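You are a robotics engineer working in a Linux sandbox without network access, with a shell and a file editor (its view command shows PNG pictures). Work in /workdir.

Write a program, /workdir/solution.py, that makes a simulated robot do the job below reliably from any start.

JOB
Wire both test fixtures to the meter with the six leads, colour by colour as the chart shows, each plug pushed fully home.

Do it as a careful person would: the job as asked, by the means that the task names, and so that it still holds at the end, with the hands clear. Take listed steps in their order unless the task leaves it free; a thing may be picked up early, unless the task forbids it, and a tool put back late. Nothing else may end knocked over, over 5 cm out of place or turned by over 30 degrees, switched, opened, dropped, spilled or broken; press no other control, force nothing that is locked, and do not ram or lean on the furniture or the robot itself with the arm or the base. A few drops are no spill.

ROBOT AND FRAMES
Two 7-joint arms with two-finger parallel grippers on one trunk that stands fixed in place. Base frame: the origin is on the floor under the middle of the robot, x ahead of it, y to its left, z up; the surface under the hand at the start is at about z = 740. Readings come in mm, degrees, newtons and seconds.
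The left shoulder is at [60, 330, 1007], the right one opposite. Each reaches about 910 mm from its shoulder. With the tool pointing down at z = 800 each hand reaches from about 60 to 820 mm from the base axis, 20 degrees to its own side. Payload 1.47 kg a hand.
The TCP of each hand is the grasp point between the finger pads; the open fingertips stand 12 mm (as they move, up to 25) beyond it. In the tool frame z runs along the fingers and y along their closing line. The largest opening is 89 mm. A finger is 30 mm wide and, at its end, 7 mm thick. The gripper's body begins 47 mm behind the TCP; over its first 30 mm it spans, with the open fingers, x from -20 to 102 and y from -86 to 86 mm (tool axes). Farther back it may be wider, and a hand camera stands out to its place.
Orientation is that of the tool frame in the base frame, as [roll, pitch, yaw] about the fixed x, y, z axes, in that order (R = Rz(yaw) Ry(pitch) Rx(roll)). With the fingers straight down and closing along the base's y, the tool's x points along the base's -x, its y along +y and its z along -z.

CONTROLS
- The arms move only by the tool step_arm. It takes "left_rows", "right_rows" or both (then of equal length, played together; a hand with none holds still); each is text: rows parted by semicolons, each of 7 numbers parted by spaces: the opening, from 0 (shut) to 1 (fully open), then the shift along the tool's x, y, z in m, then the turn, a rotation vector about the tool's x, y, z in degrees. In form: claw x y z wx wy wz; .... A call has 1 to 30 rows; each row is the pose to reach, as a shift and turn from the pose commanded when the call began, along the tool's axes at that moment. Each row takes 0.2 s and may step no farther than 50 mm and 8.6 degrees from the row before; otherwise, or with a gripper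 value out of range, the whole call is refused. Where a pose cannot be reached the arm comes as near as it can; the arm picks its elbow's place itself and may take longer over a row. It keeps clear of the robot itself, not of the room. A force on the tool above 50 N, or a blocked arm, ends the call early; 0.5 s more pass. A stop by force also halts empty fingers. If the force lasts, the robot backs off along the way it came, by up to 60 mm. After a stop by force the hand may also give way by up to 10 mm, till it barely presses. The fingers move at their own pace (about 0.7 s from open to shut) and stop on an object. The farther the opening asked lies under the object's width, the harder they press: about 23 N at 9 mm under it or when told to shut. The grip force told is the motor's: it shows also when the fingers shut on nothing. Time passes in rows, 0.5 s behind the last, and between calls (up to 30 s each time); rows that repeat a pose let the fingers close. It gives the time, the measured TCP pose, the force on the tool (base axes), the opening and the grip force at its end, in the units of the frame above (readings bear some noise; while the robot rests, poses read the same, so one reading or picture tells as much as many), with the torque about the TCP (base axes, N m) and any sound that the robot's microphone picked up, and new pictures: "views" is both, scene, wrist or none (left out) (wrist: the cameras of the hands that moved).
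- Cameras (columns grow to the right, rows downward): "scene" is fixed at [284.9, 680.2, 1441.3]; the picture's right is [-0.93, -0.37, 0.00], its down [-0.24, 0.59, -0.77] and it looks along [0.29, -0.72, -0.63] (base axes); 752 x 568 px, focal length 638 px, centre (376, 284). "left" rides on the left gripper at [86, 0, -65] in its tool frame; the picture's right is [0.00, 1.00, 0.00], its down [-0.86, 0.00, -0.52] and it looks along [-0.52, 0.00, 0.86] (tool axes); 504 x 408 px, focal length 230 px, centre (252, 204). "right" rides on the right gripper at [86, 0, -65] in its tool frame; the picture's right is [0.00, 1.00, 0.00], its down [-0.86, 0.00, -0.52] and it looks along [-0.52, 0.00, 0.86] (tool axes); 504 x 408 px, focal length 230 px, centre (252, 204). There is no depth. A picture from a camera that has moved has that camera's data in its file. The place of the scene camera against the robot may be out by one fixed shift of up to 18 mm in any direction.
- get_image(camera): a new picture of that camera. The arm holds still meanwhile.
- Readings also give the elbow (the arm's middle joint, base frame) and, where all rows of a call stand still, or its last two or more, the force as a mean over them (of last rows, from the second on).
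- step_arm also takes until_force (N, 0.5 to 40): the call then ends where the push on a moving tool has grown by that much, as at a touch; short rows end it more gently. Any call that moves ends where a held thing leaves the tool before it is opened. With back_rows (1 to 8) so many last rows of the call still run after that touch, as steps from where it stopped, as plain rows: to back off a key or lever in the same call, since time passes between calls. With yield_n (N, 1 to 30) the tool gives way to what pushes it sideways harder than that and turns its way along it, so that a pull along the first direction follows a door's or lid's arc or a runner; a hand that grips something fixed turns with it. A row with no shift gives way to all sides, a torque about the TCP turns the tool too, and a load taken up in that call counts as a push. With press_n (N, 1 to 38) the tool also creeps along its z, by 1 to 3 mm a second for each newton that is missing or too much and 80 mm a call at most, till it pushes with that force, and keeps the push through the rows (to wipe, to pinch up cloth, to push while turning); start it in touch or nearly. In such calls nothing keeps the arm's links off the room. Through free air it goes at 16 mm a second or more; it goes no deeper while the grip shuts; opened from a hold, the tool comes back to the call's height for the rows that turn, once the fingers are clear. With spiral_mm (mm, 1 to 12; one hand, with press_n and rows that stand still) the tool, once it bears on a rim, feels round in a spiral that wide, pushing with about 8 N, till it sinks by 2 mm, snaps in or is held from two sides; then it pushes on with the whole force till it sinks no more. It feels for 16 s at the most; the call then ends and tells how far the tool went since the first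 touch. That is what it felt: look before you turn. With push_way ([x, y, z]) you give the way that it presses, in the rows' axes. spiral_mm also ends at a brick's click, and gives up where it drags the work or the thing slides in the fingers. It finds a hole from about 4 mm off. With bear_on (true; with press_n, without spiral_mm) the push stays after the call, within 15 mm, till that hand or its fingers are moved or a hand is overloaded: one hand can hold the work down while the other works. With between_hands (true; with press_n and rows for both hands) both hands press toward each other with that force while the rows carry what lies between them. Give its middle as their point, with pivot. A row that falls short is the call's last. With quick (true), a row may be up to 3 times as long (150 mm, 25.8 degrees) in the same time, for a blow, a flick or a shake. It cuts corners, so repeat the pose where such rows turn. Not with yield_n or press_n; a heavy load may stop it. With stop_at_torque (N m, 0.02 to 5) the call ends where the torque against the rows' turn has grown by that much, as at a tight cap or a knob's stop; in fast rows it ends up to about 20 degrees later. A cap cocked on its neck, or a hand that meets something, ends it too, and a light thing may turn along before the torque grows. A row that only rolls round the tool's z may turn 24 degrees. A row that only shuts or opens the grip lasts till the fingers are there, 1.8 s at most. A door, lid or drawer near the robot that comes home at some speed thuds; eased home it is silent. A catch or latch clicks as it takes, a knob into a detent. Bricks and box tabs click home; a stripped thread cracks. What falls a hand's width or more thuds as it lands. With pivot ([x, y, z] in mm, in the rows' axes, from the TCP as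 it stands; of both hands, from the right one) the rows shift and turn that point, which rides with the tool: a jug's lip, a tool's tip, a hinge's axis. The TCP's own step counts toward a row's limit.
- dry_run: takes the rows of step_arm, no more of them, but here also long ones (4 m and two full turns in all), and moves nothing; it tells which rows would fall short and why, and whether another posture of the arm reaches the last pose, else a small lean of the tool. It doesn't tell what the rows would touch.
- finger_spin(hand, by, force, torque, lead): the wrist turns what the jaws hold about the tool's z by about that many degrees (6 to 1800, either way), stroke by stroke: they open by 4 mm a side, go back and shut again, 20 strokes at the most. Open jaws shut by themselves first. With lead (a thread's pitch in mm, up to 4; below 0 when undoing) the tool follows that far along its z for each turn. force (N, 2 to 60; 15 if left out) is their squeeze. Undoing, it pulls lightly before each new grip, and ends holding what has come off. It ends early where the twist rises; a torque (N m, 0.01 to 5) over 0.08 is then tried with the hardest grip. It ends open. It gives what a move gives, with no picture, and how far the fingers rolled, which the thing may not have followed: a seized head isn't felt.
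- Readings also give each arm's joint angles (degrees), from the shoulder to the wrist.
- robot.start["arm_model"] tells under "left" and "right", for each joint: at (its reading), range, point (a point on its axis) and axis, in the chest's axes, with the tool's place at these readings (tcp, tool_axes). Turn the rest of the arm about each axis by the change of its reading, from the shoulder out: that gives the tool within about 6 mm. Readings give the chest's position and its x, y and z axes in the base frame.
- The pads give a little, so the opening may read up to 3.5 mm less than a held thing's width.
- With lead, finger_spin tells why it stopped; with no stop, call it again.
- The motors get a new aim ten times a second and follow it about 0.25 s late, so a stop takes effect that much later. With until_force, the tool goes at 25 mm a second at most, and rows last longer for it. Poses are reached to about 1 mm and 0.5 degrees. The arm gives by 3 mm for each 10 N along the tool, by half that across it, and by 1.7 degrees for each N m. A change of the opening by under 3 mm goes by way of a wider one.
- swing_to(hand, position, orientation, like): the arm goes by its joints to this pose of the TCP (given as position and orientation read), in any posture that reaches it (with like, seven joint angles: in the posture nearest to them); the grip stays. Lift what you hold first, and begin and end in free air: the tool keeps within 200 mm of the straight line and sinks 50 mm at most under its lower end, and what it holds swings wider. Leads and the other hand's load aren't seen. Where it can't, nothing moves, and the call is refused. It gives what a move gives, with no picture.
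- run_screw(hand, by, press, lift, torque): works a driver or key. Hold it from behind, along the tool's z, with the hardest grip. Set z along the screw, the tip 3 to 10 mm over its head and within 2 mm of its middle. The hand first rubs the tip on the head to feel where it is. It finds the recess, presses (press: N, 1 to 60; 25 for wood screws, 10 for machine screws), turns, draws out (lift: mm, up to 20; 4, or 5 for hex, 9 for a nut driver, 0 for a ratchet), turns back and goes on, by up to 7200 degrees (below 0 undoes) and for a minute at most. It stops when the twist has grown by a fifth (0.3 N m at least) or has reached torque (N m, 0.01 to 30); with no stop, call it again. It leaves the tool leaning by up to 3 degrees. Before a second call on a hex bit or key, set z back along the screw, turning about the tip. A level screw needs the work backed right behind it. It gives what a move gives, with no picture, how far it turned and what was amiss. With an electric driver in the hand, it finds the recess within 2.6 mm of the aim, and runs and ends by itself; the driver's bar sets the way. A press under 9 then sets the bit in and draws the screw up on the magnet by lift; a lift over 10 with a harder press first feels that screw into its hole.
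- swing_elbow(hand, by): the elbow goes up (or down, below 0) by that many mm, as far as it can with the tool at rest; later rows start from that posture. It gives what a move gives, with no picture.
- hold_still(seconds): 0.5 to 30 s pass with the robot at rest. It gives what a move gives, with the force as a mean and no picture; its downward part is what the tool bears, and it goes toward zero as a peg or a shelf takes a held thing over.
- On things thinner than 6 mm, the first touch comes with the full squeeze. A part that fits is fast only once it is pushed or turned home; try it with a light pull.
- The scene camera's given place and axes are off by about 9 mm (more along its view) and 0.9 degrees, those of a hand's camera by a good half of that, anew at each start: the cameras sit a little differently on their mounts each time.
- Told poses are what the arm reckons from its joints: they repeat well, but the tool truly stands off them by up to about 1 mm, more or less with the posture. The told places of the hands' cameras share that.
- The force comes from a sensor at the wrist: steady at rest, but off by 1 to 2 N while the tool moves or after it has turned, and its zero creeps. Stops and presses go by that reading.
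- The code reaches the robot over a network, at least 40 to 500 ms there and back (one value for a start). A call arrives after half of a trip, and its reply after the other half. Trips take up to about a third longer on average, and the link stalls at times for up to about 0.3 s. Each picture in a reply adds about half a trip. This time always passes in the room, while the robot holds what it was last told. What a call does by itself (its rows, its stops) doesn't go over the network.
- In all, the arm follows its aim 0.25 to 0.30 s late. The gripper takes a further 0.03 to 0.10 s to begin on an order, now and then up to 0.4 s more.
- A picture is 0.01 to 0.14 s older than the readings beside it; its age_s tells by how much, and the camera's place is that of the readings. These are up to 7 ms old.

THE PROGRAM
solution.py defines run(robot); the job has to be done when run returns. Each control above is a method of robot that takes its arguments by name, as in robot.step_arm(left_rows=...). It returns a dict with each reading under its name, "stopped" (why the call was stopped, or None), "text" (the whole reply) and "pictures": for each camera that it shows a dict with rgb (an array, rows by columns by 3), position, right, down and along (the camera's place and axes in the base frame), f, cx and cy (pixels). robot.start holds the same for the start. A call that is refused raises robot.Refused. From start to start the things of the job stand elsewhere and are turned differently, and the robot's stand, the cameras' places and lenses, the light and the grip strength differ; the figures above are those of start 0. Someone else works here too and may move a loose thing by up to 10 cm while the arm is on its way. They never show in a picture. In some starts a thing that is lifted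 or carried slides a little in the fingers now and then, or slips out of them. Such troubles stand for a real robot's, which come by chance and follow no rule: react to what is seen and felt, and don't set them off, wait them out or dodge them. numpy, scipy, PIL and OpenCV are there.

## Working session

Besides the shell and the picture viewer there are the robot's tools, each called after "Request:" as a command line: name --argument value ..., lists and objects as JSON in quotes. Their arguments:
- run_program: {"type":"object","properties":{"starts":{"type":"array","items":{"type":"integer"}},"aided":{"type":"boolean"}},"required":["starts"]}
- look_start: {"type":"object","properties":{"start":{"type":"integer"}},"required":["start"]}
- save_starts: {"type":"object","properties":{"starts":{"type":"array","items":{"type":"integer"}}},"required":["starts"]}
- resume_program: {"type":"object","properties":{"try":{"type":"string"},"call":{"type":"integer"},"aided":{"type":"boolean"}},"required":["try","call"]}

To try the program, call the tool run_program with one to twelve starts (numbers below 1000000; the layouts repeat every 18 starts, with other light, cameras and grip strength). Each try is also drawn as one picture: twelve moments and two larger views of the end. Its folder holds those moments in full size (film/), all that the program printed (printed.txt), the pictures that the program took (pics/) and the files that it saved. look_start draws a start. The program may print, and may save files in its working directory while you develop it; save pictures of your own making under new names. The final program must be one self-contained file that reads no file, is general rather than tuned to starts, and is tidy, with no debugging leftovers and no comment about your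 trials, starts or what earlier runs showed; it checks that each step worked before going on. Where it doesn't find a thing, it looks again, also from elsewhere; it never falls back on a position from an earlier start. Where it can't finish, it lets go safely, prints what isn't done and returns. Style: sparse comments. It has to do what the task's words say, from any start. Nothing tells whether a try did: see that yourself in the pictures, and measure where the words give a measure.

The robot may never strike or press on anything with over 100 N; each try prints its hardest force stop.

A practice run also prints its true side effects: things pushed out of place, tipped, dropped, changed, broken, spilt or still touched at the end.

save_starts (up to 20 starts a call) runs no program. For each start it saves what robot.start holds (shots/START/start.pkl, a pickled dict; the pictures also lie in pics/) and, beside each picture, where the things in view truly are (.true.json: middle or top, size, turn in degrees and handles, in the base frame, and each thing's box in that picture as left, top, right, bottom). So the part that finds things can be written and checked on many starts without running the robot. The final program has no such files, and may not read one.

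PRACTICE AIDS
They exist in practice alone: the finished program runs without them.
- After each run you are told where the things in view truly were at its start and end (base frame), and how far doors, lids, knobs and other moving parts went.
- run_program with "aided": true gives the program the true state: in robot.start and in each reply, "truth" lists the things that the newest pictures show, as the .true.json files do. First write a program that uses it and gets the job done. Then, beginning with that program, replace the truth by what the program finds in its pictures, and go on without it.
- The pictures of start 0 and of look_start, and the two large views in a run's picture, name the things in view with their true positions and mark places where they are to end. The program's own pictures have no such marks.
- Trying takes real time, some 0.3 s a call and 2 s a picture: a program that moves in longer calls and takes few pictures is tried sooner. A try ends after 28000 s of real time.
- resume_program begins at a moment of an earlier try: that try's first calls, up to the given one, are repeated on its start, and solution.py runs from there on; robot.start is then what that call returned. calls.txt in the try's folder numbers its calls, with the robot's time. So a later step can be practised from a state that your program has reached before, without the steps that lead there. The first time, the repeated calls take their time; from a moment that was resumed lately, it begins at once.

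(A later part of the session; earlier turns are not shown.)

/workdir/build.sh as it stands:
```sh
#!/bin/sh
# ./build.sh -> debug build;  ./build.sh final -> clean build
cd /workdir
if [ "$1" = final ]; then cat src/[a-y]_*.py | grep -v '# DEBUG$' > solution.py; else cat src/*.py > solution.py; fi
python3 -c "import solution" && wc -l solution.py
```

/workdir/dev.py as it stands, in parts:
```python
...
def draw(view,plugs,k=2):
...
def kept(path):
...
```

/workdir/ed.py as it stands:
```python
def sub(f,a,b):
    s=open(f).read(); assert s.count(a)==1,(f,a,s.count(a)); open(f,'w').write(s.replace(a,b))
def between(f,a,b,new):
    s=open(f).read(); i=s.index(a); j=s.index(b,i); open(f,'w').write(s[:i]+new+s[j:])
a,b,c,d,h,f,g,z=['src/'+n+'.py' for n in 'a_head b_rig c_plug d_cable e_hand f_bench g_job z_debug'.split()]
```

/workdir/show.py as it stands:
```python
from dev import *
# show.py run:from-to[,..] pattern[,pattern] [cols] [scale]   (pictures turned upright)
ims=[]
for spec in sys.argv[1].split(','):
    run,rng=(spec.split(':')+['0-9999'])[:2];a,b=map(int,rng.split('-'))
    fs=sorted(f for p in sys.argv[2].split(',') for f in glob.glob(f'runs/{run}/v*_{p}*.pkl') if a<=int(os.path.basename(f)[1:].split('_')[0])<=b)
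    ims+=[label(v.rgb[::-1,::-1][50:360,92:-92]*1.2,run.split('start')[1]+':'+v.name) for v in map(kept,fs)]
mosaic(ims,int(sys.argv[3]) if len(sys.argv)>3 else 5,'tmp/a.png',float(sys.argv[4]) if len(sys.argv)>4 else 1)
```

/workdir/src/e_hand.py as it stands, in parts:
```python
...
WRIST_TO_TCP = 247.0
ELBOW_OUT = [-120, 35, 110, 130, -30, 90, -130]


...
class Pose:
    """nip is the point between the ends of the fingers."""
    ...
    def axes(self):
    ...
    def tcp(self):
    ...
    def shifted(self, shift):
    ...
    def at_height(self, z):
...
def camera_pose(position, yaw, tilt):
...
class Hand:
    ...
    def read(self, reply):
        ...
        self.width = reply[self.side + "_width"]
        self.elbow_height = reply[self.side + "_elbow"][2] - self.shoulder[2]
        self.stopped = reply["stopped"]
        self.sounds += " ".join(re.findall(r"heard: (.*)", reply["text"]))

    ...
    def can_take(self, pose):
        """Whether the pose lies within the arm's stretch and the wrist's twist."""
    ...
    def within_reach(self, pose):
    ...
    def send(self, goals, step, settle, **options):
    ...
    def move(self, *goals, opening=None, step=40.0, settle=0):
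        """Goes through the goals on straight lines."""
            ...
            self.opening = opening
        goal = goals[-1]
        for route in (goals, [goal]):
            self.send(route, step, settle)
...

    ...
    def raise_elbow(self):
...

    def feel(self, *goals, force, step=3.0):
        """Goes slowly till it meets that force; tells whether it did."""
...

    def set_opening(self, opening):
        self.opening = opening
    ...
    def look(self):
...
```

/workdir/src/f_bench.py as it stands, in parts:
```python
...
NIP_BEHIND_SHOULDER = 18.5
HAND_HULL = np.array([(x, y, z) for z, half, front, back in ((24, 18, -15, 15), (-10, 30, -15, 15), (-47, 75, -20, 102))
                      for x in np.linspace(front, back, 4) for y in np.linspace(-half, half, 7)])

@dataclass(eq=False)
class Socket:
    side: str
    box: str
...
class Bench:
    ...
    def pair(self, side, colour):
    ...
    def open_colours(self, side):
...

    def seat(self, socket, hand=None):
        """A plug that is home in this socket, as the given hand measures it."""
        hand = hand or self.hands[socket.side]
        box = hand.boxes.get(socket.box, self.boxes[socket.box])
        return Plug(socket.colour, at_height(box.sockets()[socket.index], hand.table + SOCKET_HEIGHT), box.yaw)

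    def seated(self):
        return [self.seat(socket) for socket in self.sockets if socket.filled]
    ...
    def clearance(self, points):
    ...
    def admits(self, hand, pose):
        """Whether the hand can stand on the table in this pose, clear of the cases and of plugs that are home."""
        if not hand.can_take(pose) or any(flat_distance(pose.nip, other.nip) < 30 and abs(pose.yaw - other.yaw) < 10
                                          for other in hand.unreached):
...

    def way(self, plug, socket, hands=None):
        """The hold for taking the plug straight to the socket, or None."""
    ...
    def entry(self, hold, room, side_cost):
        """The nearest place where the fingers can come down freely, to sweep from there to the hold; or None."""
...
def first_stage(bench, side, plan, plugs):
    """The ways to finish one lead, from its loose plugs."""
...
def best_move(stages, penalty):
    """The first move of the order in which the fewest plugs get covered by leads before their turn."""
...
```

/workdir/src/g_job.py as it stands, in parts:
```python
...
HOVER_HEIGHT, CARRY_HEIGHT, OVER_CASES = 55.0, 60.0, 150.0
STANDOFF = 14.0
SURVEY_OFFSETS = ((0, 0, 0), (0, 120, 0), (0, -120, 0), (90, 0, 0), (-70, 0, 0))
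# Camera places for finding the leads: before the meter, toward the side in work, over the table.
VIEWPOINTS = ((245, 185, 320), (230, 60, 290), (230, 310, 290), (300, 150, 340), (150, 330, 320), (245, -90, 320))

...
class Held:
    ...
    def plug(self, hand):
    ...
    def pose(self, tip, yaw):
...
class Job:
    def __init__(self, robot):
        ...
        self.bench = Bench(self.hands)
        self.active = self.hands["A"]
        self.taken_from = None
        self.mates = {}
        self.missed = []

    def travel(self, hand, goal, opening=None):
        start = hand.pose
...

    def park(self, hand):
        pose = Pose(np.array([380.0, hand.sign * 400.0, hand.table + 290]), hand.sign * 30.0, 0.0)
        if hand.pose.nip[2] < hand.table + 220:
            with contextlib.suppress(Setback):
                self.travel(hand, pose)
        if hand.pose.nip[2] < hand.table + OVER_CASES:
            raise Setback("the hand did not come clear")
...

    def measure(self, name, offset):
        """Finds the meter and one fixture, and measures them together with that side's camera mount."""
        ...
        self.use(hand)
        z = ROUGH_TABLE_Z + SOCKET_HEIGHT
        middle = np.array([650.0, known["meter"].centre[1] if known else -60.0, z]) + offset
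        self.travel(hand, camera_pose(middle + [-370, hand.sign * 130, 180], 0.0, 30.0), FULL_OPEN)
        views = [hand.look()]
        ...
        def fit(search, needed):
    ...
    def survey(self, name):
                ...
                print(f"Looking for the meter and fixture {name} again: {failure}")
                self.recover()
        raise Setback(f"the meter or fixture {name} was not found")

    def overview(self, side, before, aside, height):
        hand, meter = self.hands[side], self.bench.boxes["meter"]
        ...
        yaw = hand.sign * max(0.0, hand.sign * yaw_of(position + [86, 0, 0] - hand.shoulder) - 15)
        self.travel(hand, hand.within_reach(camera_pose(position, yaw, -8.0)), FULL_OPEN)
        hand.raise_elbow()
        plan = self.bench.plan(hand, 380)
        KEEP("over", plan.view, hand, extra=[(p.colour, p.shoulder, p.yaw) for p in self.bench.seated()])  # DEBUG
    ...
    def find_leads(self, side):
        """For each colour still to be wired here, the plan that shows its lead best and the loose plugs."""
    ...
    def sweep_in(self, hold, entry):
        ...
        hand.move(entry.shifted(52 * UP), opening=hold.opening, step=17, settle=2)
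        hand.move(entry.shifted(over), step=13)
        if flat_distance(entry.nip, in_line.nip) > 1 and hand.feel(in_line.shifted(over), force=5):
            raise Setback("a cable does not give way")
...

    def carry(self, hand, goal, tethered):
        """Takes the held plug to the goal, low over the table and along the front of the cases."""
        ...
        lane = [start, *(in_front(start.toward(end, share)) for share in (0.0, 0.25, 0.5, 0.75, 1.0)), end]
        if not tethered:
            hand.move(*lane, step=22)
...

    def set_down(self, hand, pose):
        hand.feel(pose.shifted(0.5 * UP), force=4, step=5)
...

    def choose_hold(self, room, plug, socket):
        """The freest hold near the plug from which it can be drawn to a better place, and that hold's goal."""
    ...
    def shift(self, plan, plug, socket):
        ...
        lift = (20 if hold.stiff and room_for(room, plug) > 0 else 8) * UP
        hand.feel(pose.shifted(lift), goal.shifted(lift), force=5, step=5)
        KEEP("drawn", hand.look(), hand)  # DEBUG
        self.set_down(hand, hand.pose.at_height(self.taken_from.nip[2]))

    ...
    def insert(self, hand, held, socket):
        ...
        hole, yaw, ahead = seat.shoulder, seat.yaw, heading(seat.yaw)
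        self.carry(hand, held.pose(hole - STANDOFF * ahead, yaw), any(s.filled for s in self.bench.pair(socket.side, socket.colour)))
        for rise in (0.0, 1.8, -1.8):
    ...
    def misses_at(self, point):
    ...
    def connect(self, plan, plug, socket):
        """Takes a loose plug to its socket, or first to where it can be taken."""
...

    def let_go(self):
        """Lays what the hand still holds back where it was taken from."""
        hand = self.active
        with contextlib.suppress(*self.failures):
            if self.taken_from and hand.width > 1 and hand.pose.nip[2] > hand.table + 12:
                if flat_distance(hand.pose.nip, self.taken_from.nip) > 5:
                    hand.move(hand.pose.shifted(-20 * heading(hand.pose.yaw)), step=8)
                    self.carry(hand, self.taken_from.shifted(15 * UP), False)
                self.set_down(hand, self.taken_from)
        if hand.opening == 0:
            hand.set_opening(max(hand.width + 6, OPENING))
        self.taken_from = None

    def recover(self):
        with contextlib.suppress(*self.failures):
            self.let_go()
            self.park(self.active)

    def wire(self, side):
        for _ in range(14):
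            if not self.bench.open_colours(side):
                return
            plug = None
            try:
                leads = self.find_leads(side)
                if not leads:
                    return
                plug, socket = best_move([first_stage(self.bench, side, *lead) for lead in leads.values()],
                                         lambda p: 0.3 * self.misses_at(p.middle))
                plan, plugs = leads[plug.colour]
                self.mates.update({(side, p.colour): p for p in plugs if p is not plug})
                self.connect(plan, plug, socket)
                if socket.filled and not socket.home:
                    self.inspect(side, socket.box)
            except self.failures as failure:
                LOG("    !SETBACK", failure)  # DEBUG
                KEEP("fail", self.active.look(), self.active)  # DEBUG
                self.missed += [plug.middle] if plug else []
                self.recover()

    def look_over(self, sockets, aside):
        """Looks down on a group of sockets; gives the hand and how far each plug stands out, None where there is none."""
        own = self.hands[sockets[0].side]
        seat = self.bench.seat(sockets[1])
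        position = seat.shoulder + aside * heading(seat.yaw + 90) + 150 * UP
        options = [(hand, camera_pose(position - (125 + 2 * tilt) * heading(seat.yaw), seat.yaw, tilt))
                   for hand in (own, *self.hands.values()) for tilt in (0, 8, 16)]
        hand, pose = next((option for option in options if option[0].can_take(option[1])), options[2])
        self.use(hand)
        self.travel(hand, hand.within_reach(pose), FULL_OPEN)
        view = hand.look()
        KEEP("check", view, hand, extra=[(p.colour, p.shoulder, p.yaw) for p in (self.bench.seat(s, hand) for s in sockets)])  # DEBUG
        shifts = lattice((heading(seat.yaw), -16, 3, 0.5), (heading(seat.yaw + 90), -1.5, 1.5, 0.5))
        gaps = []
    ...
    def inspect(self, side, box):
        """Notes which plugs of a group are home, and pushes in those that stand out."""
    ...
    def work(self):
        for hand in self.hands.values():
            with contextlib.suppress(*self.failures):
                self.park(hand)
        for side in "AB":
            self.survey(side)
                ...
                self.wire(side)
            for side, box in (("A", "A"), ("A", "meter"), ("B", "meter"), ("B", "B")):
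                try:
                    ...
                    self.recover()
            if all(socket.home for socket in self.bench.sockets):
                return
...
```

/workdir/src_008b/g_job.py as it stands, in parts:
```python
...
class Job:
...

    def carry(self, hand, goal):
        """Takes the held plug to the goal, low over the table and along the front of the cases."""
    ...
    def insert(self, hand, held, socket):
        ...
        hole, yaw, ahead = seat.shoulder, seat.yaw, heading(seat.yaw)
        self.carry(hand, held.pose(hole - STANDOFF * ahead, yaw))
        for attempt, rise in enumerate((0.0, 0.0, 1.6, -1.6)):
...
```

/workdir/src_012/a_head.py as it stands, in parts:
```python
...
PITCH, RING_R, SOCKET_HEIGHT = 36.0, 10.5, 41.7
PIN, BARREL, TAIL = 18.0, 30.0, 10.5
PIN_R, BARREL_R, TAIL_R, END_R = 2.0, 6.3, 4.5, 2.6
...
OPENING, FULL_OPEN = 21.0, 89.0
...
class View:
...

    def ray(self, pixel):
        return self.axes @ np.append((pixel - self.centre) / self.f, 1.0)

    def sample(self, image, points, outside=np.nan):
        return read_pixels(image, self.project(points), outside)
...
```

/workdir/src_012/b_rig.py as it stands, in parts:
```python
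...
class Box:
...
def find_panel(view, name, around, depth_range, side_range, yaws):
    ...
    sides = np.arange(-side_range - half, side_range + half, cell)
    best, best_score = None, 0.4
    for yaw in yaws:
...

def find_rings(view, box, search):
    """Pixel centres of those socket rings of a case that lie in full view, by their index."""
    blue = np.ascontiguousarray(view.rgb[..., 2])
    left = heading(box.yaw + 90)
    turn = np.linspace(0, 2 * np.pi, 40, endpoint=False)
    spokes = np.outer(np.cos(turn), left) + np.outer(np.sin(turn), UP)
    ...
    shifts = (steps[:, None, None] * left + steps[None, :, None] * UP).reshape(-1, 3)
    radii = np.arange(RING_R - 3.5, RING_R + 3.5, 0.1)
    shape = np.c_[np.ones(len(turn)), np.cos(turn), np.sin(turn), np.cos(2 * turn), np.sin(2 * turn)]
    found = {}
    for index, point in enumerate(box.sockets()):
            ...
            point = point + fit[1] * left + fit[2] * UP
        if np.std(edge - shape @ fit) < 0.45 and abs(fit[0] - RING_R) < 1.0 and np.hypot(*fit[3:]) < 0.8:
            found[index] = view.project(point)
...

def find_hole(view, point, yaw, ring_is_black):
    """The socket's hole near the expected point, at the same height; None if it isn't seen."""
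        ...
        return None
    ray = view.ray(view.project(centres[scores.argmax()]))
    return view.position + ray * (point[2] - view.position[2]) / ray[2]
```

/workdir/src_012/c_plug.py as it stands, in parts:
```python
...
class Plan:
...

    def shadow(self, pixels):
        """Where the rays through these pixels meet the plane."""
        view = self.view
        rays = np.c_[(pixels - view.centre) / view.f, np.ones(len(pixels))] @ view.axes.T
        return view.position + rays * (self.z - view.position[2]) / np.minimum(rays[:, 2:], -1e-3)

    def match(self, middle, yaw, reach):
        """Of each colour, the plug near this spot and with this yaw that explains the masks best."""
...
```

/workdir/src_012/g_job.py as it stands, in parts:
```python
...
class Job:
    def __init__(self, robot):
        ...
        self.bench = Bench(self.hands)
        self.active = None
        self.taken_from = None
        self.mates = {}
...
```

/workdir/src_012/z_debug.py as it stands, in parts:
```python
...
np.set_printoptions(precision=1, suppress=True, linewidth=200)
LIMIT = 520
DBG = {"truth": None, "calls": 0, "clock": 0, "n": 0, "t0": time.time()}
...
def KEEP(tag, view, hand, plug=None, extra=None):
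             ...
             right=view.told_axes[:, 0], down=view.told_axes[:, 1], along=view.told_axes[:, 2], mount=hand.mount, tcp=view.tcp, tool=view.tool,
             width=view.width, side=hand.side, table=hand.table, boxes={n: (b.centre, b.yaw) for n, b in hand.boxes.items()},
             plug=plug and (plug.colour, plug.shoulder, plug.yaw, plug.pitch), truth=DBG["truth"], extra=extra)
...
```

```bash
cd /workdir && python3 - <<'E'
from ed import *
sub(b,'''def find_rings(view, box, search):
    """Pixel centres of those socket rings of a case that lie in full view, by their index."""''','''def find_rings(view, box, search, arc=360):
    """Pixel centres of a case's socket rings, by their index, going by so many degrees of their top."""''')
sub(b,"turn = np.linspace(0, 2 * np.pi, 40, endpoint=False)","turn = np.radians(90 + np.arange(4.5 - arc / 2, arc / 2, 9))")
sub(b,"np.cos(2 * turn), np.sin(2 * turn)]","np.cos(2 * turn), np.sin(2 * turn)]\n    shape[:, 3:] *= arc == 360")
sub(b,'''def find_hole(''','''def find_again(view, box):
    """A case's place from one view with a known mount; its sockets may hold plugs."""
    rings = find_rings(view, box, 9, 216)
    if len(rings) < 3:
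        box = find_panel(view, box.name, box.centre, 110, 110, box.yaw + np.arange(-30, 31, 5))
        rings = find_rings(view, box, 9, 216)
    if len(rings) < 2:
        raise Setback("too few sockets were seen")
    points = view.meet(np.array(list(rings.values())), box.centre[2])
    left, centre = np.polyfit(box.offsets[list(rings)], points, 1)
    return Box(box.name, centre, yaw_of(left) - 90)


def find_hole(''')
sub(b,'''    ray = view.ray(view.project(centres[scores.argmax()]))
    return view.position + ray * (point[2] - view.position[2]) / ray[2]''','''    return view.meet(view.project(centres), point[2])[scores.argmax()]''')
between(a,"    def ray(self","    def sample(",'''    def meet(self, pixels, z):
        """Where the rays through these pixels reach that height."""
        rays = np.c_[(pixels - self.centre) / self.f, np.ones(len(pixels))] @ self.axes.T
        return self.position + rays * (z - self.position[2]) / np.minimum(rays[:, 2:], -1e-3)

''')
between(c,"    def shadow(self","    def match(",'''    def shadow(self, pixels):
        return self.view.meet(pixels, self.z)

''')
E
cat > t13.py <<'E'
from dev import *
import dev
for f in sorted(glob.glob('runs/01[03]*/v*_check.pkl')+glob.glob('runs/009*/v*_check.pkl')):
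    v=kept(f)
    if int(v.name.split('_')[0])>450: continue
    c=v.d['extra'][1][1];box=min(v.boxes.values(),key=lambda b:b.distance(c))
    if box.distance(c)>10: continue
    t=time.time()
    try:
        n=find_again(v,box);print(f[5:15],v.name[:3],box.name[0],len(find_rings(v,box,9,216)),(n.centre-box.centre)[:2],'%.1f'%(n.yaw-box.yaw),end=' | ')
        n2=find_again(v,Box(box.name,box.centre+[30,-45,0],box.yaw+12));print('%.1f'%flat_distance(n2.centre,n.centre),'%.0fs'%(time.time()-t))
    except Setback as e: print(f,e)
E
python3 t13.py 2>&1 | sed 's/panel //' | paste -sd' ' | sed 's/s 0\([01][039]_\)/s\n0\1/g'
```

```text
009_start1 294 A 3 [-0.1 -0.1] 0.1 | 0.42 0.1 2s
009_start1 296 m 5 [0.  0.4] -0.2 | 0.60 0.2 3s
009_start1 299 m 4 [0.3 0.3] -0.2 | 0.56 0.1 2s 0.44 009_start1 301 B 2 [0.2 0.2] -0.3 | 0.42 0.1 4s runs/009_start5/v335_check.pkl a front was not seen 009_start5 337 m 5 [-2.  1.] -0.2 | 0.64 0.2 2s
009_start5 340 m 5 [-0.1  0.2] 0.2 | 0.55 0.3 2s
009_start5 342 B 3 [-0.2  0.3] 0.1 | runs/009_start5/v342_check.pkl a front was not seen 0.43 009_start9 279 A 2 [0.2 0.2] -0.0 | 0.40 runs/009_start9/v279_check.pkl too few sockets were seen 009_start9 281 m 5 [0.1 0.4] 0.0 | 0.58 0.3 2s
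009_start9 284 m 4 [-0.4 -0.2] 0.2 | 0.55 0.2 2s
009_start9 286 B 3 [0.7 0.2] 0.0 | runs/009_start9/v286_check.pkl a front was not seen 010_start0 304 A 3 [ 0.1 -0.5] 0.3 | runs/010_start0/v304_check.pkl a front was not seen 010_start0 306 m 5 [-0.3 -0.6] -0.2 | 0.54 0.3 2s
010_start0 309 m 4 [-0.1 -0.2] 0.0 | 0.51 0.2 2s
010_start0 311 B 3 [0.3 0.2] -0.1 | runs/010_start0/v311_check.pkl a front was not seen 010_start2 280 A 3 [-0.1 -0.2] 0.1 | 0.42 0.1 2s
010_start2 282 m 4 [ 0.  -0.2] -0.0 | 0.55 0.2 2s
010_start2 285 m 5 [-0.3 -0. ] 0.1 | 0.57 0.3 3s 0.45 010_start2 287 B 2 [-0.1  0.4] 0.1 | 0.41 0.1 4s 0.43 010_start3 317 A 2 [-0.1  0.1] 0.1 | 0.41 0.1 4s
010_start3 319 m 5 [-0.2 -0.2] -0.1 | 0.53 0.3 3s
010_start3 322 m 5 [0.1 0.2] -0.0 | 0.58 0.3 3s
010_start3 324 B 3 [-0.1  0. ] -0.1 | runs/010_start3/v324_check.pkl a front was not seen 0.44 010_start3 425 A 2 [-0.2 -0. ] 0.2 | 0.42 0.1 4s
010_start3 427 m 5 [ 0.1 -0. ] -0.0 | 0.53 0.2 3s
010_start3 430 m 6 [-0.2 -0.2] 0.1 | 0.57 0.4 3s
010_start3 432 B 3 [-0.2  0. ] -0.1 | 0.41 0.1 2s
010_start6 262 A 3 [0.  0.1] 0.1 | runs/010_start6/v262_check.pkl a front was not seen 010_start6 264 m 5 [-0.4  0.1] -0.1 | 0.61 0.2 3s
010_start6 267 m 4 [0. 0.] -0.0 | 0.51 0.3 3s
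010_start6 269 B 3 [-0.2  0.2] 0.0 | runs/010_start6/v269_check.pkl a front was not seen runs/010_start8/v344_check.pkl a front was not seen 010_start8 346 m 5 [-0.  -0.2] -0.1 | 0.57 0.2 3s
010_start8 349 m 6 [0.3 0.2] 0.2 | 0.61 0.3 3s
010_start8 351 B 3 [0.4 0.1] -0.1 | 0.41 0.1 2s 0.44 013_start3 429 A 2 [-0.2  0. ] -0.1 | 0.41 0.1 4s
013_start3 431 m 5 [-0.1  0.2] -0.2 | 0.53 0.1 3s
013_start3 435 m 5 [-0.7 -0.2] 0.1 | 0.54 0.3 3s
013_start3 437 B 3 [-0.1  0. ] -0.1 | 0.41 0.1 2s
013_start7 265 A 3 [0.2 0.1] -0.0 | 0.44 0.1 2s
013_start7 267 m 4 [-0.4  0.1] -0.1 | 0.54 0.3 3s
013_start7 271 m 4 [-0.1 -0.3] 0.0 | 0.57 0.3 3s
013_start7 273 B 3 [-0.1 -0. ] 0.1 | runs/013_start7/v273_check.pkl a front was not seen 0.42 013_start8 329 A 2 [-3.3  3.5] -1.9 | runs/013_start8/v329_check.pkl a front was not seen runs/013_start8/v331_check.pkl a front was not seen 013_start8 333 m 5 [-0.  -0.3] -0.1 | 0.54 0.3 3s
013_start8 337 m 5 [ 0.4 -0.2] 0.1 | 0.59 0.3 3s 0.41 013_start8 339 B 2 [-0.2  0.1] 0.1 | runs/013_start8/v339_check.pkl a front was not seen
```

```bash
cd /workdir && cat > t13.py <<'E'
from dev import *
V=[]
for f in sorted(glob.glob('runs/01[03]*/v*_check.pkl')+glob.glob('runs/009*/v*_check.pkl')):
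    v=kept(f)
    if int(v.name.split('_')[0])>450: continue
    c=v.d['extra'][1][1];box=min(v.boxes.values(),key=lambda b:b.distance(c))
    if box.distance(c)<10: V.append((f,v,box))
for arc in (216,198,180,162):
    n=[];e=[]
    for f,v,box in V:
        r=find_rings(v,box,9,arc)
        if not box.is_meter:n.append(len(r))
        if r and '013_start8/v3[23]' not in f: e+=list(np.linalg.norm(v.meet(np.array(list(r.values())),box.centre[2])-box.sockets()[list(r)],axis=1))
    print(arc,np.bincount(n),np.percentile(e,[50,90,95]),np.sort(e)[-12:])
E
python3 t13.py
```

```text
216 [ 0  1 10 14] [0.3 0.7 1.2] [1.1 1.1 1.2 1.6 1.9 1.9 2.4 3.  4.1 4.3 5.7 6. ]
198 [ 0  3 15  7] [0.3 0.7 1.5] [1.2 1.4 1.7 1.8 1.9 2.3 2.6 3.6 4.2 4.3 5.8 6.1]
180 [ 0  3 19  3] [0.3 0.8 1.3] [1.1 1.1 1.6 1.8 1.9 2.3 2.4 3.1 4.2 4.4 5.9 6.1]
162 [ 0  5 17  3] [0.3 0.7 1.7] [1.2 1.6 1.8 1.9 2.2 2.3 2.5 4.2 4.4 5.  5.8 6.1]
```

```bash
cd /workdir && cat >> t13.py <<'E'
import inspect
src=open('src/b_rig.py').read().replace("        if np.std(edge - shape @ fit) < 0.45","        if not box.is_meter: ST.append((index,np.std(edge - shape @ fit),fit[0]-RING_R,contrast.max()))\n        if np.std(edge - shape @ fit) < 0.45")
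ST=[];exec(src)
for f,v,box in V:
    r=find_rings(v,box,9,216)
    e=np.linalg.norm(v.meet(np.array(list(r.values())),box.centre[2])-box.sockets()[list(r)],axis=1)
    for k,x in zip(r,e):
        if x>1.3: print(f,box.name,k,'%.1f lateral %.0f'%(x,(box.sockets()[k]-v.position)[1]))
np.set_printoptions(precision=2);ST=np.array(ST);print(len(ST));print(ST[(ST[:,1]>.45)|(abs(ST[:,2])>1)])
E
python3 t13.py | tail -n +5
```

```text
runs/009_start5/v337_check.pkl meter 0 1.6 lateral 38
runs/009_start5/v337_check.pkl meter 1 1.9 lateral 2
runs/009_start5/v337_check.pkl meter 2 1.9 lateral -34
runs/009_start5/v337_check.pkl meter 3 2.4 lateral -106
runs/009_start5/v337_check.pkl meter 4 3.0 lateral -142
runs/013_start8/v329_check.pkl A 0 4.1 lateral 61
runs/013_start8/v329_check.pkl A 2 5.7 lateral -10
runs/013_start8/v331_check.pkl A 0 4.3 lateral 37
runs/013_start8/v331_check.pkl A 2 6.0 lateral -34
75
[[ 1.    1.35  0.01  0.52]
 [ 1.    1.19  0.26  0.41]
 [ 1.    1.18  0.19  0.42]
 [ 1.    1.42 -0.11  0.49]
 [ 1.    1.19  0.04  0.46]
 [ 1.    0.93  0.06  0.46]
 [ 0.    1.76  0.08  0.47]
 [ 1.    1.27  0.14  0.44]
 [ 1.    1.16  0.24  0.45]
 [ 1.    1.34  0.25  0.46]
 [ 1.    1.33  0.28  0.46]
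 [ 1.    1.42  0.19  0.41]]
```

```bash
cd /workdir && python3 - <<'E'
from ed import *
sub(b,"radii = np.arange(RING_R - 3.5, RING_R + 3.5, 0.1)","radii = np.arange(RING_R - (3.5 if arc == 360 else 2.0), RING_R + 3.5, 0.1)")
sub(b,"best, best_score = None, 0.4","best, best_score = None, 0.3")
sub(b,"    if len(rings) < 3:\n        box = find","    if len(rings) < 2:\n        box = find")

# posture
sub(h,"ELBOW_OUT = [-120, 35, 110, 130, -30, 90, -130]\n","")
sub(h,'''        self.elbow_height = reply[self.side + "_elbow"][2] - self.shoulder[2]
''','''        self.joints = reply[self.side + "_joint angles"]
''')
between(h,"        goal = goals[-1]\n","    def feel(",'''        for route in (goals, goals[-1:]):
            self.send(route, step, settle)
            if self.stopped:
                raise Setback(self.stopped)
            if self.is_at(goals[-1]):
                return
            if np.linalg.norm(self.force) > 10:
                break
        self.unreached.append(goals[-1])
        raise Setback("the arm fell short")

    def is_at(self, pose):
        return np.linalg.norm(self.pose.nip - pose.nip) < 6 and abs(wrap(self.pose.yaw - pose.yaw)) < 4

    @property
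    def elbow_is_out(self):
        return 28 < self.joints[1] < 85 and 30 < self.joints[2] < 135 and self.joints[6] < 0

    def swing(self, pose):
        """Goes to a pose in free air with the elbow outward, so that no joint is near its stop."""
        like = [-65 - self.sign * yaw_of(pose.nip - self.shoulder), 55, 95, 110, -45, 95, -130]
        angles = Rotation.from_matrix(pose.axes).as_euler("xyz", degrees=True)
        LOG("    swing", self.side, self.joints)  # DEBUG
        self.read(self.robot.swing_to(hand=self.side, position=pose.tcp.tolist(), orientation=angles.tolist(), like=like))
        LOG("       to", self.joints, self.stopped)  # DEBUG

''')
sub(h,'''    def set_opening(''','''    def draw(self, goal, force, step):
        """Like feel, but goes on after a passing jerk; tells whether it got to the goal."""
        for attempt in range(6):
            before = self.pose.nip
            if not self.feel(goal, force=force, step=step):
                return True
            LOG("    !jerk after %.0f" % np.linalg.norm(self.pose.nip - before), self.force, self.stopped[-150:])  # DEBUG
            if attempt and np.linalg.norm(self.pose.nip - before) < 12:
                break
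        return False

    def set_opening(''')

between(f,"HAND_HULL = ","\n\n@dataclass",'''# The hand's bulk in the tool frame: all of it when open, and the fingers when about to grip.
OPEN_HAND, FINGERS = (np.array([(x, y, z) for z, half, back in levels for x in np.linspace(-18, back, 4)
                                for y in np.linspace(-half, half, 7)])
                      for levels in (((24, 50, 15), (-10, 60, 15), (-47, 78, 102)), ((24, 18, 15), (-10, 30, 15))))
''')
between(f,"        if not hand.can_take(pose) or any","    def way(",'''        if not hand.can_take(pose) or any(np.linalg.norm((pose.nip - other.nip) / [30, 30, 120]) < 1
                                          and abs(pose.yaw - other.yaw) < 10 for other in hand.unreached):
            return False
        whole, fingers = (pose.tcp + hull @ pose.axes.T for hull in (OPEN_HAND, FINGERS))
        return self.clearance(whole) > 3 and all(
            gap(fingers, plug.at(np.linspace(0, -BARREL - TAIL, 6))) > BARREL_R + 2 for plug in self.seated())

''')
sub(f,'''        box = hand.boxes.get(socket.box, self.boxes[socket.box])
''','''        box = self.box(socket.box, hand)
''')
sub(f,'''    def seat(self''','''    def box(self, name, hand):
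        return hand.boxes.get(name, self.boxes[name])

    def follow_box(self, name, hand, view):
        """Takes note if a case has slid."""
        old = self.box(name, hand)
        new = find_again(view, old)
        LOG("    %sbox" % ("!" * int(flat_distance(new.centre, old.centre) > 1)), name, new.centre - old.centre, "%.1f" % (new.yaw - old.yaw))  # DEBUG
        if np.abs(new.sockets() - old.sockets()).max() > 1.2:
            if name in hand.boxes:
                for boxes in (self.boxes, *(other.boxes for other in self.hands.values() if name in other.boxes)):
                    boxes[name] = Box(name, boxes[name].centre + new.centre - old.centre, new.yaw)
            hand.boxes[name] = new

    def seat(self''')

between(g,"    def park(self","    def measure(",'''    def go_aloft(self, hand, pose):
        """Goes to a pose high over the table and takes up a free posture there."""
        with contextlib.suppress(Setback):
            self.travel(hand, pose, FULL_OPEN)
        if hand.pose.nip[2] < hand.table + OVER_CASES:
            raise Setback("the hand did not come clear")
        if not (hand.is_at(pose) and hand.elbow_is_out):
            hand.swing(pose)

    def park(self, hand):
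        self.go_aloft(hand, Pose(np.array([380.0, hand.sign * 400.0, hand.table + 290]), hand.sign * 30.0, 0.0))

    def stand_ready(self, hand):
        meter = self.bench.boxes["meter"].centre if self.bench.boxes else ROUGH_METER
        nip = at_height(meter + [-170, hand.sign * 120, 0], hand.table + 220)
        self.go_aloft(hand, hand.within_reach(Pose(nip, 0.0, 0.0)))

    def use(self, hand):
        if self.active is not hand:
            for other in self.hands.values():
                if other is not hand:
                    self.park(other)
            self.active = hand
            self.stand_ready(hand)

''')
sub(g,'''        z = ROUGH_TABLE_Z + SOCKET_HEIGHT
        middle = np.array([650.0, known["meter"].centre[1] if known else -60.0, z]) + offset
''','''        middle = ROUGH_METER + offset
        if known:
            middle[1] += known["meter"].centre[1] - ROUGH_METER[1]
''')
sub(g,"STANDOFF = 14.0\n","STANDOFF = 14.0\n# The middle of the space that is searched for the meter.\nROUGH_METER = np.array([650.0, -60.0, ROUGH_TABLE_Z + SOCKET_HEIGHT])\n")
sub(g,'        self.active = self.hands["A"]\n',"        self.active = None\n")
sub(g,'''        for hand in self.hands.values():
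            with contextlib.suppress(*self.failures):
                self.park(hand)
        for side in "AB":''','''        for side in "AB":''')
between(g,"    def recover(self","    def wire(",'''    def recover(self):
        if self.active:
            with contextlib.suppress(*self.failures):
                self.let_go()
                self.stand_ready(self.active)

''')
sub(g,'''        self.recover()
        left =''','''        self.recover()
        with contextlib.suppress(*self.failures):
            self.park(self.active or self.hands["A"])
        left =''')
sub(g,'''        hand.move(entry.shifted(over), step=13)
''','''        if hand.feel(entry.shifted(over), force=5, step=10):
            raise Setback("the fingers came down on something")
''')
sub(g,"    def carry(self, hand, goal, tethered):","    def carry(self, hand, goal):")
between(g,"        if not tethered:","    def set_down(",'''        if hand.feel(*lane, goal, force=8, step=22):
            LOG("    !caught", hand.pose.nip, hand.force)  # DEBUG
            raise Setback("the lead is caught")
        hand.move(goal, settle=1)

''')
sub(g,"STANDOFF * ahead, yaw), any(s.filled for s in self.bench.pair(socket.side, socket.colour)))","STANDOFF * ahead, yaw))")
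sub(g,'''        hand.feel(pose.shifted(lift), goal.shifted(lift), force=5, step=5)
''','''        hand.move(pose.shifted(lift))
        hand.draw(goal.shifted(lift), force=5, step=8)
''')
sub(g,'''        shifts = lattice((heading(seat.yaw), -16''','''        with contextlib.suppress(Setback):
            self.bench.follow_box(sockets[0].box, hand, view)
        shifts = lattice((heading(seat.yaw), -16''')
E
python3 t13.py | head -1; sed -n '/^\[379 /,/^\[428 /p' runs/013_start3/log.txt | cut -c1-150 | grep -v "seen\|links\|plan"; awk '($1>=388 && $1<=402)' runs/013_start3/joints.txt;  python3 show.py 013_start3:364-412 over,hover,grip,fail 6 0.85
```

```text
216 [ 0  1  9 15] [0.3 0.7 1.2] [0.9 1.1 1.1 1.6 1.9 1.9 2.4 3.  4.1 4.3 5.7 6. ]
[379 678] == black plug at meter A [651.5 -11.8 747. ] -40.0
[381 682]     hover [654.8 -14.7 747. ] yaw -40.6 pitch 0.0 score 0.95 | est-true [ 0.8 -1.7  0. ] yaw 0.4 truetilt 90
[381 682]     left tilt 6 skew 0 room -1.0 entry [-9. 21.]
[385 690]     touch at 1.9
[388 694]     touch at 2.6
[390 696]     width 12.7
[393 700]     grip [648.2  18.  768.4] yaw -40.4 pitch 0.0 score 0.91 | est-true [ 1.2 -2.   0.4] yaw -0.4 truetilt 90
[394 704]     !SETBACK the lead is caught
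[396 706]     !move left [624.8  57.3 801.5] -22 6 err 5.9 0.6 [  6.8 -12.7  -1.2] None [-15.7, 50.7, 56.2, 91.6, -49.6, 57.7, -146.9]
[397 708]     !move left [638.8  26.9 800.7] -40 6 err 9.3 -0.1 [-0.1 -0.1 -0.4] None [-12.0, 56.3, 57.1, 83.2, -50.8, 62.8, -167.3]
[406 722] == black plug at meter A [646.5  20.  747. ] -20.0
[408 726]     hover [652.6  18.1 747. ] yaw -19.2 pitch 0.0 score 0.94 | est-true [ 1.6 -0.9  0. ] yaw 1.8 truetilt 87
[408 726]     left tilt 6 skew 0 room -1.0 entry [12.  0.]
[411 732]     touch at 0.5
[414 736]     touch at 0.5
[416 739]     width 12.3
[419 741]     grip [662.9  13.5 769.1] yaw -19.1 pitch 0.0 score 0.91 | est-true [ 0.9 -1.5  1.1] yaw -0.1 truetilt 90
[422 750]     carried [682.7  87.2 782.2] yaw -2.7 pitch -0.1 score 0.00 | est-true [ 1.7 -0.8  0.2] yaw 0.3 truetilt 90
[422 750]     slide -0.2 -0.1 width 12.3
[422 750]       hole score 0.90
[424 754]     probe [ 9.6 -0.1 -0.1] [-2.3  1.4  0.4] tilt 6 [-0.6  0.1  0. ]
[425 756]     push [-17.2   2.2  -3.6] [-0.3  0.8 -0.9] snap
[429 762]     check red score 0.49 out 0.0
[429 762]     check black score 0.52 out -0.4999999999999923
[429 762]     check yellow score 0.63 out 0.0
[431 765]     check red score 0.53 out -0.49999999999999606
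[431 765]     check black score 0.57 out -0.999999999999965
[431 765]     check yellow score 0.65 out -1.346366234823108e-14
[435 774]     check red score 0.50 out 0.4999999999999661
[435 774]     check black score 0.58 out -1.0000000000000455
[435 774]     check yellow score 0.62 out 0.5000000000000304
[437 777]     check yellow score 0.65 out 5.206012912480205e-14
[437 777]     check black score 0.58 out -0.5000000000000275
[437 777]     check red score 0.53 out 0.0
388 694 l 648 -9 745 -41 6 | -4 65 55 75 -56 60 -165 | 8
389 695 l 648 -9 745 -40 6 | -4 65 55 75 -56 60 -165 | 1
391 699 l 639 27 748 -40 6 | -11 62 55 83 -55 58 -165 | 1
392 700 l 638 28 766 -40 6 | -11 60 56 84 -54 60 -165 | 1
394 704 l 643 50 802 -22 6 | -13 54 55 86 -50 60 -150 | 47
396 706 l 625 52 803 -21 6 | -16 51 56 92 -50 58 -147 | 6
397 708 l 638 36 798 -40 5 | -12 56 57 83 -51 63 -167 | 9
398 709 l 639 26 802 -40 6 | -11 56 57 82 -51 63 -167 | 1
399 711 l 639 27 759 -40 6 | -10 60 54 84 -53 58 -166 | 1
400 713 l 639 27 746 -40 6 | -10 61 53 83 -54 57 -166 | 0
402 715 l 639 27 800 -40 6 | -12 57 58 82 -51 63 -167 | 1
```

View /workdir/tmp/a.png

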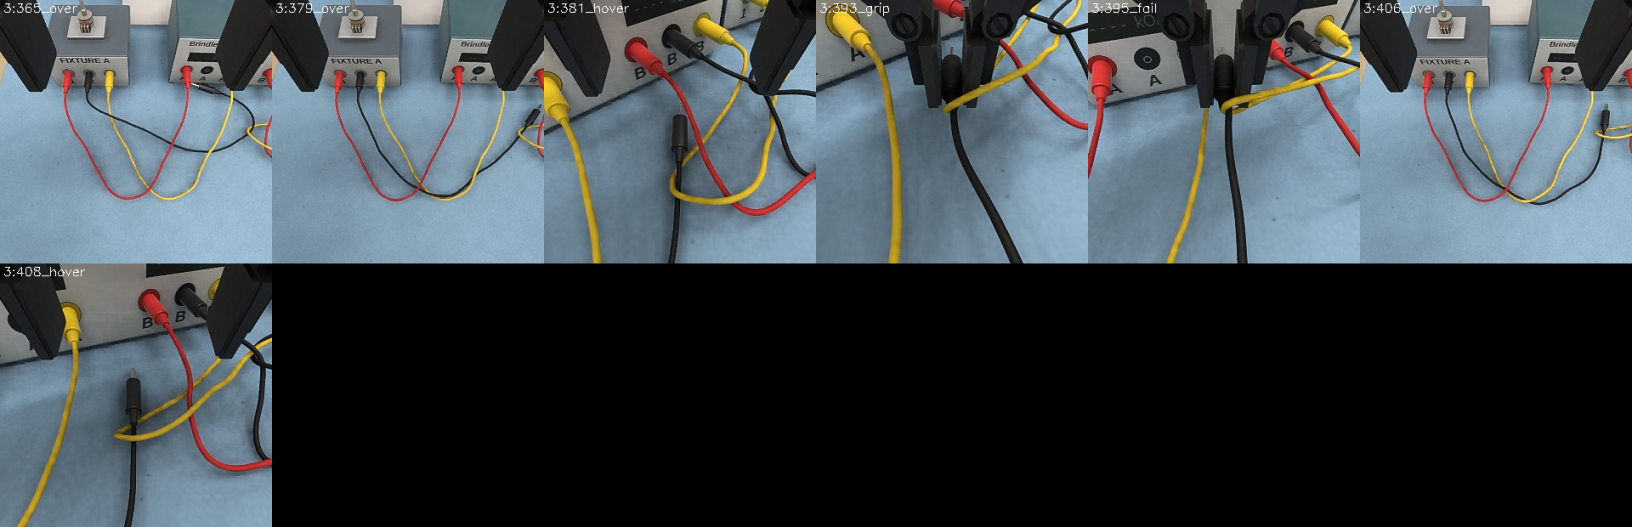

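```bash
cd /workdir && python3 - <<'E'
from ed import *
sub(b,"(3.5 if arc == 360 else 2.0)","3.5")
between(f,"    def box(self","    def seated(self",'''    def box(self, name, hand):
        """A case as the given hand measures it."""
        box = hand.boxes.get(name, self.boxes[name])
        return Box(name, at_height(box.centre, hand.table + SOCKET_HEIGHT), box.yaw)

    def follow_box(self, name, hand, view):
        """Takes note if a case has slid."""
        old = self.box(name, hand)
        new = find_again(view, old)
        LOG("    %sbox" % ("!" * int(flat_distance(new.centre, old.centre) > 1)), name, new.centre - old.centre, "%.1f" % (new.yaw - old.yaw))  # DEBUG
        if np.abs(new.sockets() - old.sockets()).max() > 1.2:
            self.boxes[name] = new
            for other in self.hands.values():
                other.boxes.pop(name, None)

    def seat(self, socket, hand=None):
        """A plug that is home in this socket."""
        box = self.box(socket.box, hand or self.hands[socket.side])
        return Plug(socket.colour, box.sockets()[socket.index], box.yaw)

''')
between(g,"    def let_go(self","    def recover(self",'''    def let_go(self):
        """Lays what the hand still holds back where it was taken from, or else right below."""
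        hand = self.active
        if self.taken_from and hand.width > 1 and hand.pose.nip[2] > hand.table + 12:
            if flat_distance(hand.pose.nip, self.taken_from.nip) > 5:
                hand.feel(hand.pose.shifted(-20 * heading(hand.pose.yaw)), force=6, step=8)
                with contextlib.suppress(Setback):
                    self.carry(hand, self.taken_from.shifted(15 * UP))
            self.set_down(hand)
        if hand.opening == 0:
            hand.set_opening(max(hand.width + 6, OPENING))
        self.taken_from = None

''')
between(g,"    def set_down(self","    def choose_hold(",'''    def set_down(self, hand):
        hand.feel(hand.pose.at_height(self.taken_from.nip[2] + 0.5), force=4, step=5)
        hand.set_opening(hand.width + 8)
        self.taken_from = None

''')
sub(g,"self.set_down(hand, hand.pose.at_height(self.taken_from.nip[2]))","self.set_down(hand)")
between(g,"    def wire(self","    def look_over(",'''    def wire(self, side):
        for _ in range(14):
            if not self.bench.open_colours(side):
                return
            plug = None
            try:
                leads = self.find_leads(side)
                if not leads:
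                    return
                plug, socket = best_move([first_stage(self.bench, side, *lead) for lead in leads.values()],
                                         lambda p: 0.3 * self.misses_at(p.middle))
                plan, plugs = leads[plug.colour]
                self.mates.update({(side, p.colour): p for p in plugs if p is not plug})
                self.connect(plan, plug, socket)
                if socket.home:
                    continue
            except self.failures as failure:
                LOG("    !SETBACK", failure)  # DEBUG
                KEEP("fail", self.active.look(), self.active)  # DEBUG
                self.missed += [plug.middle] if plug else []
                self.recover()
            self.check(side)

    def check(self, side):
        for box in (side, "meter"):
            try:
                self.inspect(side, box)
            except self.failures as failure:
                print(f"Checking side {side}: {failure}")
                self.recover()

''')
between(g,'''            for side, box in (("A", "A")''',"            if all(socket.home",'''            for side in "AB":
                self.check(side)
''')
sub(g,'''        self.travel(hand, hand.within_reach(camera_pose(position, yaw, -8.0)), FULL_OPEN)
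        hand.raise_elbow()
''','''        self.go_aloft(hand, hand.within_reach(camera_pose(position, yaw, -8.0)))
''')
sub(z,"boxes={n: (b.centre, b.yaw) for n, b in hand.boxes.items()},","boxes={n: (b.centre, b.yaw) for n, b in {**DBG['job'].bench.boxes, **hand.boxes}.items()},")
sub(g,"        self.missed = []\n","        self.missed = []\n        DBG['job'] = self  # DEBUG\n")
sub(z,"LIMIT = 520","LIMIT = 560")
E
./build.sh
```

```text
1624 solution.py
```

Request:
run_program --starts '[8,19,22,28]' --aided true

```text
start 8: the program ran to its end; ended at 570 s after 338 calls; force stops 0; side effects: none; picture: runs/014_start8/film.png
truly, at the start (base frame, mm): red test lead middle [446.0, 117.0, 743.0]; red plug middle [552.0, 202.0, 746.0], turned -64.0 degrees; red plug middle [580.0, 145.0, 746.0], turned -67.0 degrees; black test lead middle [429.0, -87.0, 743.0]; black plug middle [565.0, -93.0, 746.0], turned -106.0 degrees; black plug middle [547.0, -154.0, 746.0], turned -106.0 degrees; yellow test lead middle [377.0, 54.0, 743.0]; yellow plug middle [511.0, 28.0, 746.0], turned -112.0 degrees; yellow plug middle [484.0, -30.0, 746.0], turned -115.0 degrees; yellow test lead middle [401.0, -194.0, 743.0]; yellow plug middle [535.0, -220.0, 746.0], turned -115.0 degrees; yellow plug middle [508.0, -278.0, 746.0], turned -115.0 degrees; black test lead middle [401.0, -456.0, 743.0]; black plug middle [536.0, -441.0, 746.0], turned -98.0 degrees; black plug middle [528.0, -505.0, 746.0], turned -98.0 degrees; red test lead middle [355.0, -375.0, 743.0]
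truly, at the end (base frame, mm): red test lead middle [516.0, 8.0, 777.0]; red plug middle [593.0, 112.0, 782.0], turned -91.0 degrees; red plug middle [611.0, -83.0, 782.0], turned -92.0 degrees; black test lead middle [483.0, -37.0, 760.0]; black plug middle [594.0, 76.0, 782.0], turned -91.0 degrees; black plug middle [610.0, -119.0, 782.0], turned -91.0 degrees; yellow test lead middle [479.0, -52.0, 760.0]; yellow plug middle [594.0, 40.0, 782.0], turned -91.0 degrees; yellow plug middle [609.0, -154.0, 782.0], turned -91.0 degrees; yellow test lead middle [499.0, -317.0, 760.0]; yellow plug middle [607.0, -299.0, 782.0], turned -91.0 degrees; yellow plug middle [615.0, -422.0, 782.0], turned -88.0 degrees; black test lead middle [491.0, -369.0, 761.0]; black plug middle [607.0, -263.0, 782.0], turned -91.0 degrees; black plug middle [617.0, -458.0, 782.0], turned -88.0 degrees; red test lead middle [502.0, -361.0, 761.0]
All twelve plugs are home.

start 19: the program ran to its end; ended at 530 s after 293 calls; force stops 0; side effects: none; picture: runs/014_start19/film.png
truly, at the start (base frame, mm): red test lead middle [379.0, 215.0, 743.0]; red plug middle [502.0, 274.0, 746.0], turned -78.0 degrees; red plug middle [516.0, 211.0, 746.0], turned -78.0 degrees; black test lead middle [372.0, -5.0, 743.0]; black plug middle [508.0, -19.0, 746.0], turned -110.0 degrees; black plug middle [486.0, -80.0, 746.0], turned -110.0 degrees; yellow test lead middle [338.0, 97.0, 743.0]; yellow plug middle [474.0, 105.0, 746.0], turned -100.0 degrees; yellow plug middle [463.0, 42.0, 746.0], turned -100.0 degrees; yellow test lead middle [403.0, -138.0, 743.0]; yellow plug middle [539.0, -128.0, 746.0], turned -99.0 degrees; yellow plug middle [529.0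, -191.0, 746.0], turned -99.0 degrees; black test lead middle [399.0, -472.0, 743.0]; black plug middle [513.0, -399.0, 746.0], turned -71.0 degrees; black plug middle [534.0, -459.0, 746.0], turned -71.0 degrees; red test lead middle [422.0, -242.0, 743.0]
truly, at the end (base frame, mm): red test lead middle [502.0, 80.0, 767.0]; red plug middle [611.0, 182.0, 782.0], turned -80.0 degrees; red plug middle [595.0, 17.0, 782.0], turned -83.0 degrees; black test lead middle [486.0, 47.0, 757.0]; black plug middle [617.0, 146.0, 782.0], turned -80.0 degrees; black plug middle [599.0, -19.0, 782.0], turned -83.0 degrees; yellow test lead middle [489.0, 23.0, 760.0]; yellow plug middle [624.0, 111.0, 782.0], turned -80.0 degrees; yellow plug middle [603.0, -55.0, 782.0], turned -83.0 degrees; yellow test lead middle [494.0, -236.0, 758.0]; yellow plug middle [621.0, -198.0, 782.0], turned -83.0 degrees; yellow plug middle [623.0, -294.0, 782.0], turned -101.0 degrees; black test lead middle [516.0, -229.0, 770.0]; black plug middle [617.0, -162.0, 782.0], turned -83.0 degrees; black plug middle [616.0, -329.0, 782.0], turned -101.0 degrees; red test lead middle [492.0, -242.0, 762.0]
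All twelve plugs are home.

start 22: the program ran to its end; ended at 640 s after 344 calls; force stops 0; side effects: none; picture: runs/014_start22/film.png
truly, at the start (base frame, mm): red test lead middle [433.0, 331.0, 743.0]; red plug middle [567.0, 359.0, 746.0], turned -92.0 degrees; red plug middle [565.0, 295.0, 746.0], turned -92.0 degrees; black test lead middle [425.0, 57.0, 743.0]; black plug middle [561.0, 89.0, 746.0], turned -90.0 degrees; black plug middle [553.0, 29.0, 746.0], turned -87.0 degrees; yellow test lead middle [375.0, 201.0, 743.0]; yellow plug middle [499.0, 256.0, 746.0], turned -79.0 degrees; yellow plug middle [511.0, 193.0, 746.0], turned -79.0 degrees; yellow test lead middle [424.0, -17.0, 743.0]; yellow plug middle [559.0, -18.0, 746.0], turned -101.0 degrees; yellow plug middle [546.0, -82.0, 746.0], turned -108.0 degrees; black test lead middle [410.0, -406.0, 743.0]; black plug middle [511.0, -314.0, 746.0], turned -61.0 degrees; black plug middle [541.0, -370.0, 746.0], turned -61.0 degrees; red test lead middle [374.0, -206.0, 743.0]
truly, at the end (base frame, mm): red test lead middle [502.0, 210.0, 761.0]; red plug middle [634.0, 298.0, 782.0], turned -93.0 degrees; red plug middle [621.0, 130.0, 782.0], turned -95.0 degrees; black test lead middle [502.0, 193.0, 762.0]; black plug middle [631.0, 262.0, 782.0], turned -94.0 degrees; black plug middle [618.0, 94.0, 782.0], turned -95.0 degrees; yellow test lead middle [497.0, 152.0, 760.0]; yellow plug middle [629.0, 226.0, 782.0], turned -93.0 degrees; yellow plug middle [615.0, 58.0, 782.0], turned -95.0 degrees; yellow test lead middle [499.0, -92.0, 757.0]; yellow plug middle [603.0, -85.0, 782.0], turned -95.0 degrees; yellow plug middle [619.0, -196.0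, 782.0], turned -105.0 degrees; black test lead middle [517.0, -115.0, 772.0]; black plug middle [606.0, -49.0, 782.0], turned -95.0 degrees; black plug middle [610.0, -231.0, 782.0], turned -105.0 degrees; red test lead middle [490.0, -126.0, 760.0]
All twelve plugs are home.

start 28: the program ran to its end; ended at 569 s after 294 calls; force stops 0; side effects: none; picture: runs/014_start28/film.png
truly, at the start (base frame, mm): red test lead middle [420.0, 307.0, 743.0]; red plug middle [557.0, 315.0, 746.0], turned -100.0 degrees; red plug middle [545.0, 252.0, 746.0], turned -100.0 degrees; black test lead middle [410.0, 45.0, 743.0]; black plug middle [546.0, 62.0, 746.0], turned -97.0 degrees; black plug middle [538.0, -2.0, 746.0], turned -97.0 degrees; yellow test lead middle [311.0, 90.0, 742.0]; yellow plug middle [446.0, 108.0, 746.0], turned -96.0 degrees; yellow plug middle [439.0, 44.0, 746.0], turned -96.0 degrees; yellow test lead middle [411.0, -41.0, 743.0]; yellow plug middle [547.0, -39.0, 746.0], turned -103.0 degrees; yellow plug middle [533.0, -101.0, 746.0], turned -103.0 degrees; black test lead middle [430.0, -395.0, 743.0]; black plug middle [555.0, -366.0, 746.0], turned -94.0 degrees; black plug middle [570.0, -424.0, 746.0], turned -89.0 degrees; red test lead middle [438.0, -314.0, 743.0]
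truly, at the end (base frame, mm): red test lead middle [473.0, 153.0, 761.0]; red plug middle [603.0, 241.0, 782.0], turned -89.0 degrees; red plug middle [592.0, 71.0, 782.0], turned -85.0 degrees; black test lead middle [475.0, 109.0, 761.0]; black plug middle [604.0, 205.0, 782.0], turned -89.0 degrees; black plug middle [595.0, 36.0, 782.0], turned -85.0 degrees; yellow test lead middle [477.0, 92.0, 760.0]; yellow plug middle [605.0, 169.0, 782.0], turned -89.0 degrees; yellow plug middle [598.0, 0.0, 782.0], turned -85.0 degrees; yellow test lead middle [523.0, -202.0, 761.0]; yellow plug middle [610.0, -144.0, 782.0], turned -85.0 degrees; yellow plug middle [609.0, -257.0, 782.0], turned -93.0 degrees; black test lead middle [513.0, -189.0, 772.0]; black plug middle [607.0, -108.0, 782.0], turned -85.0 degrees; black plug middle [608.0, -293.0, 782.0], turned -93.0 degrees; red test lead middle [505.0, -176.0, 760.0]
All twelve plugs are home.
```

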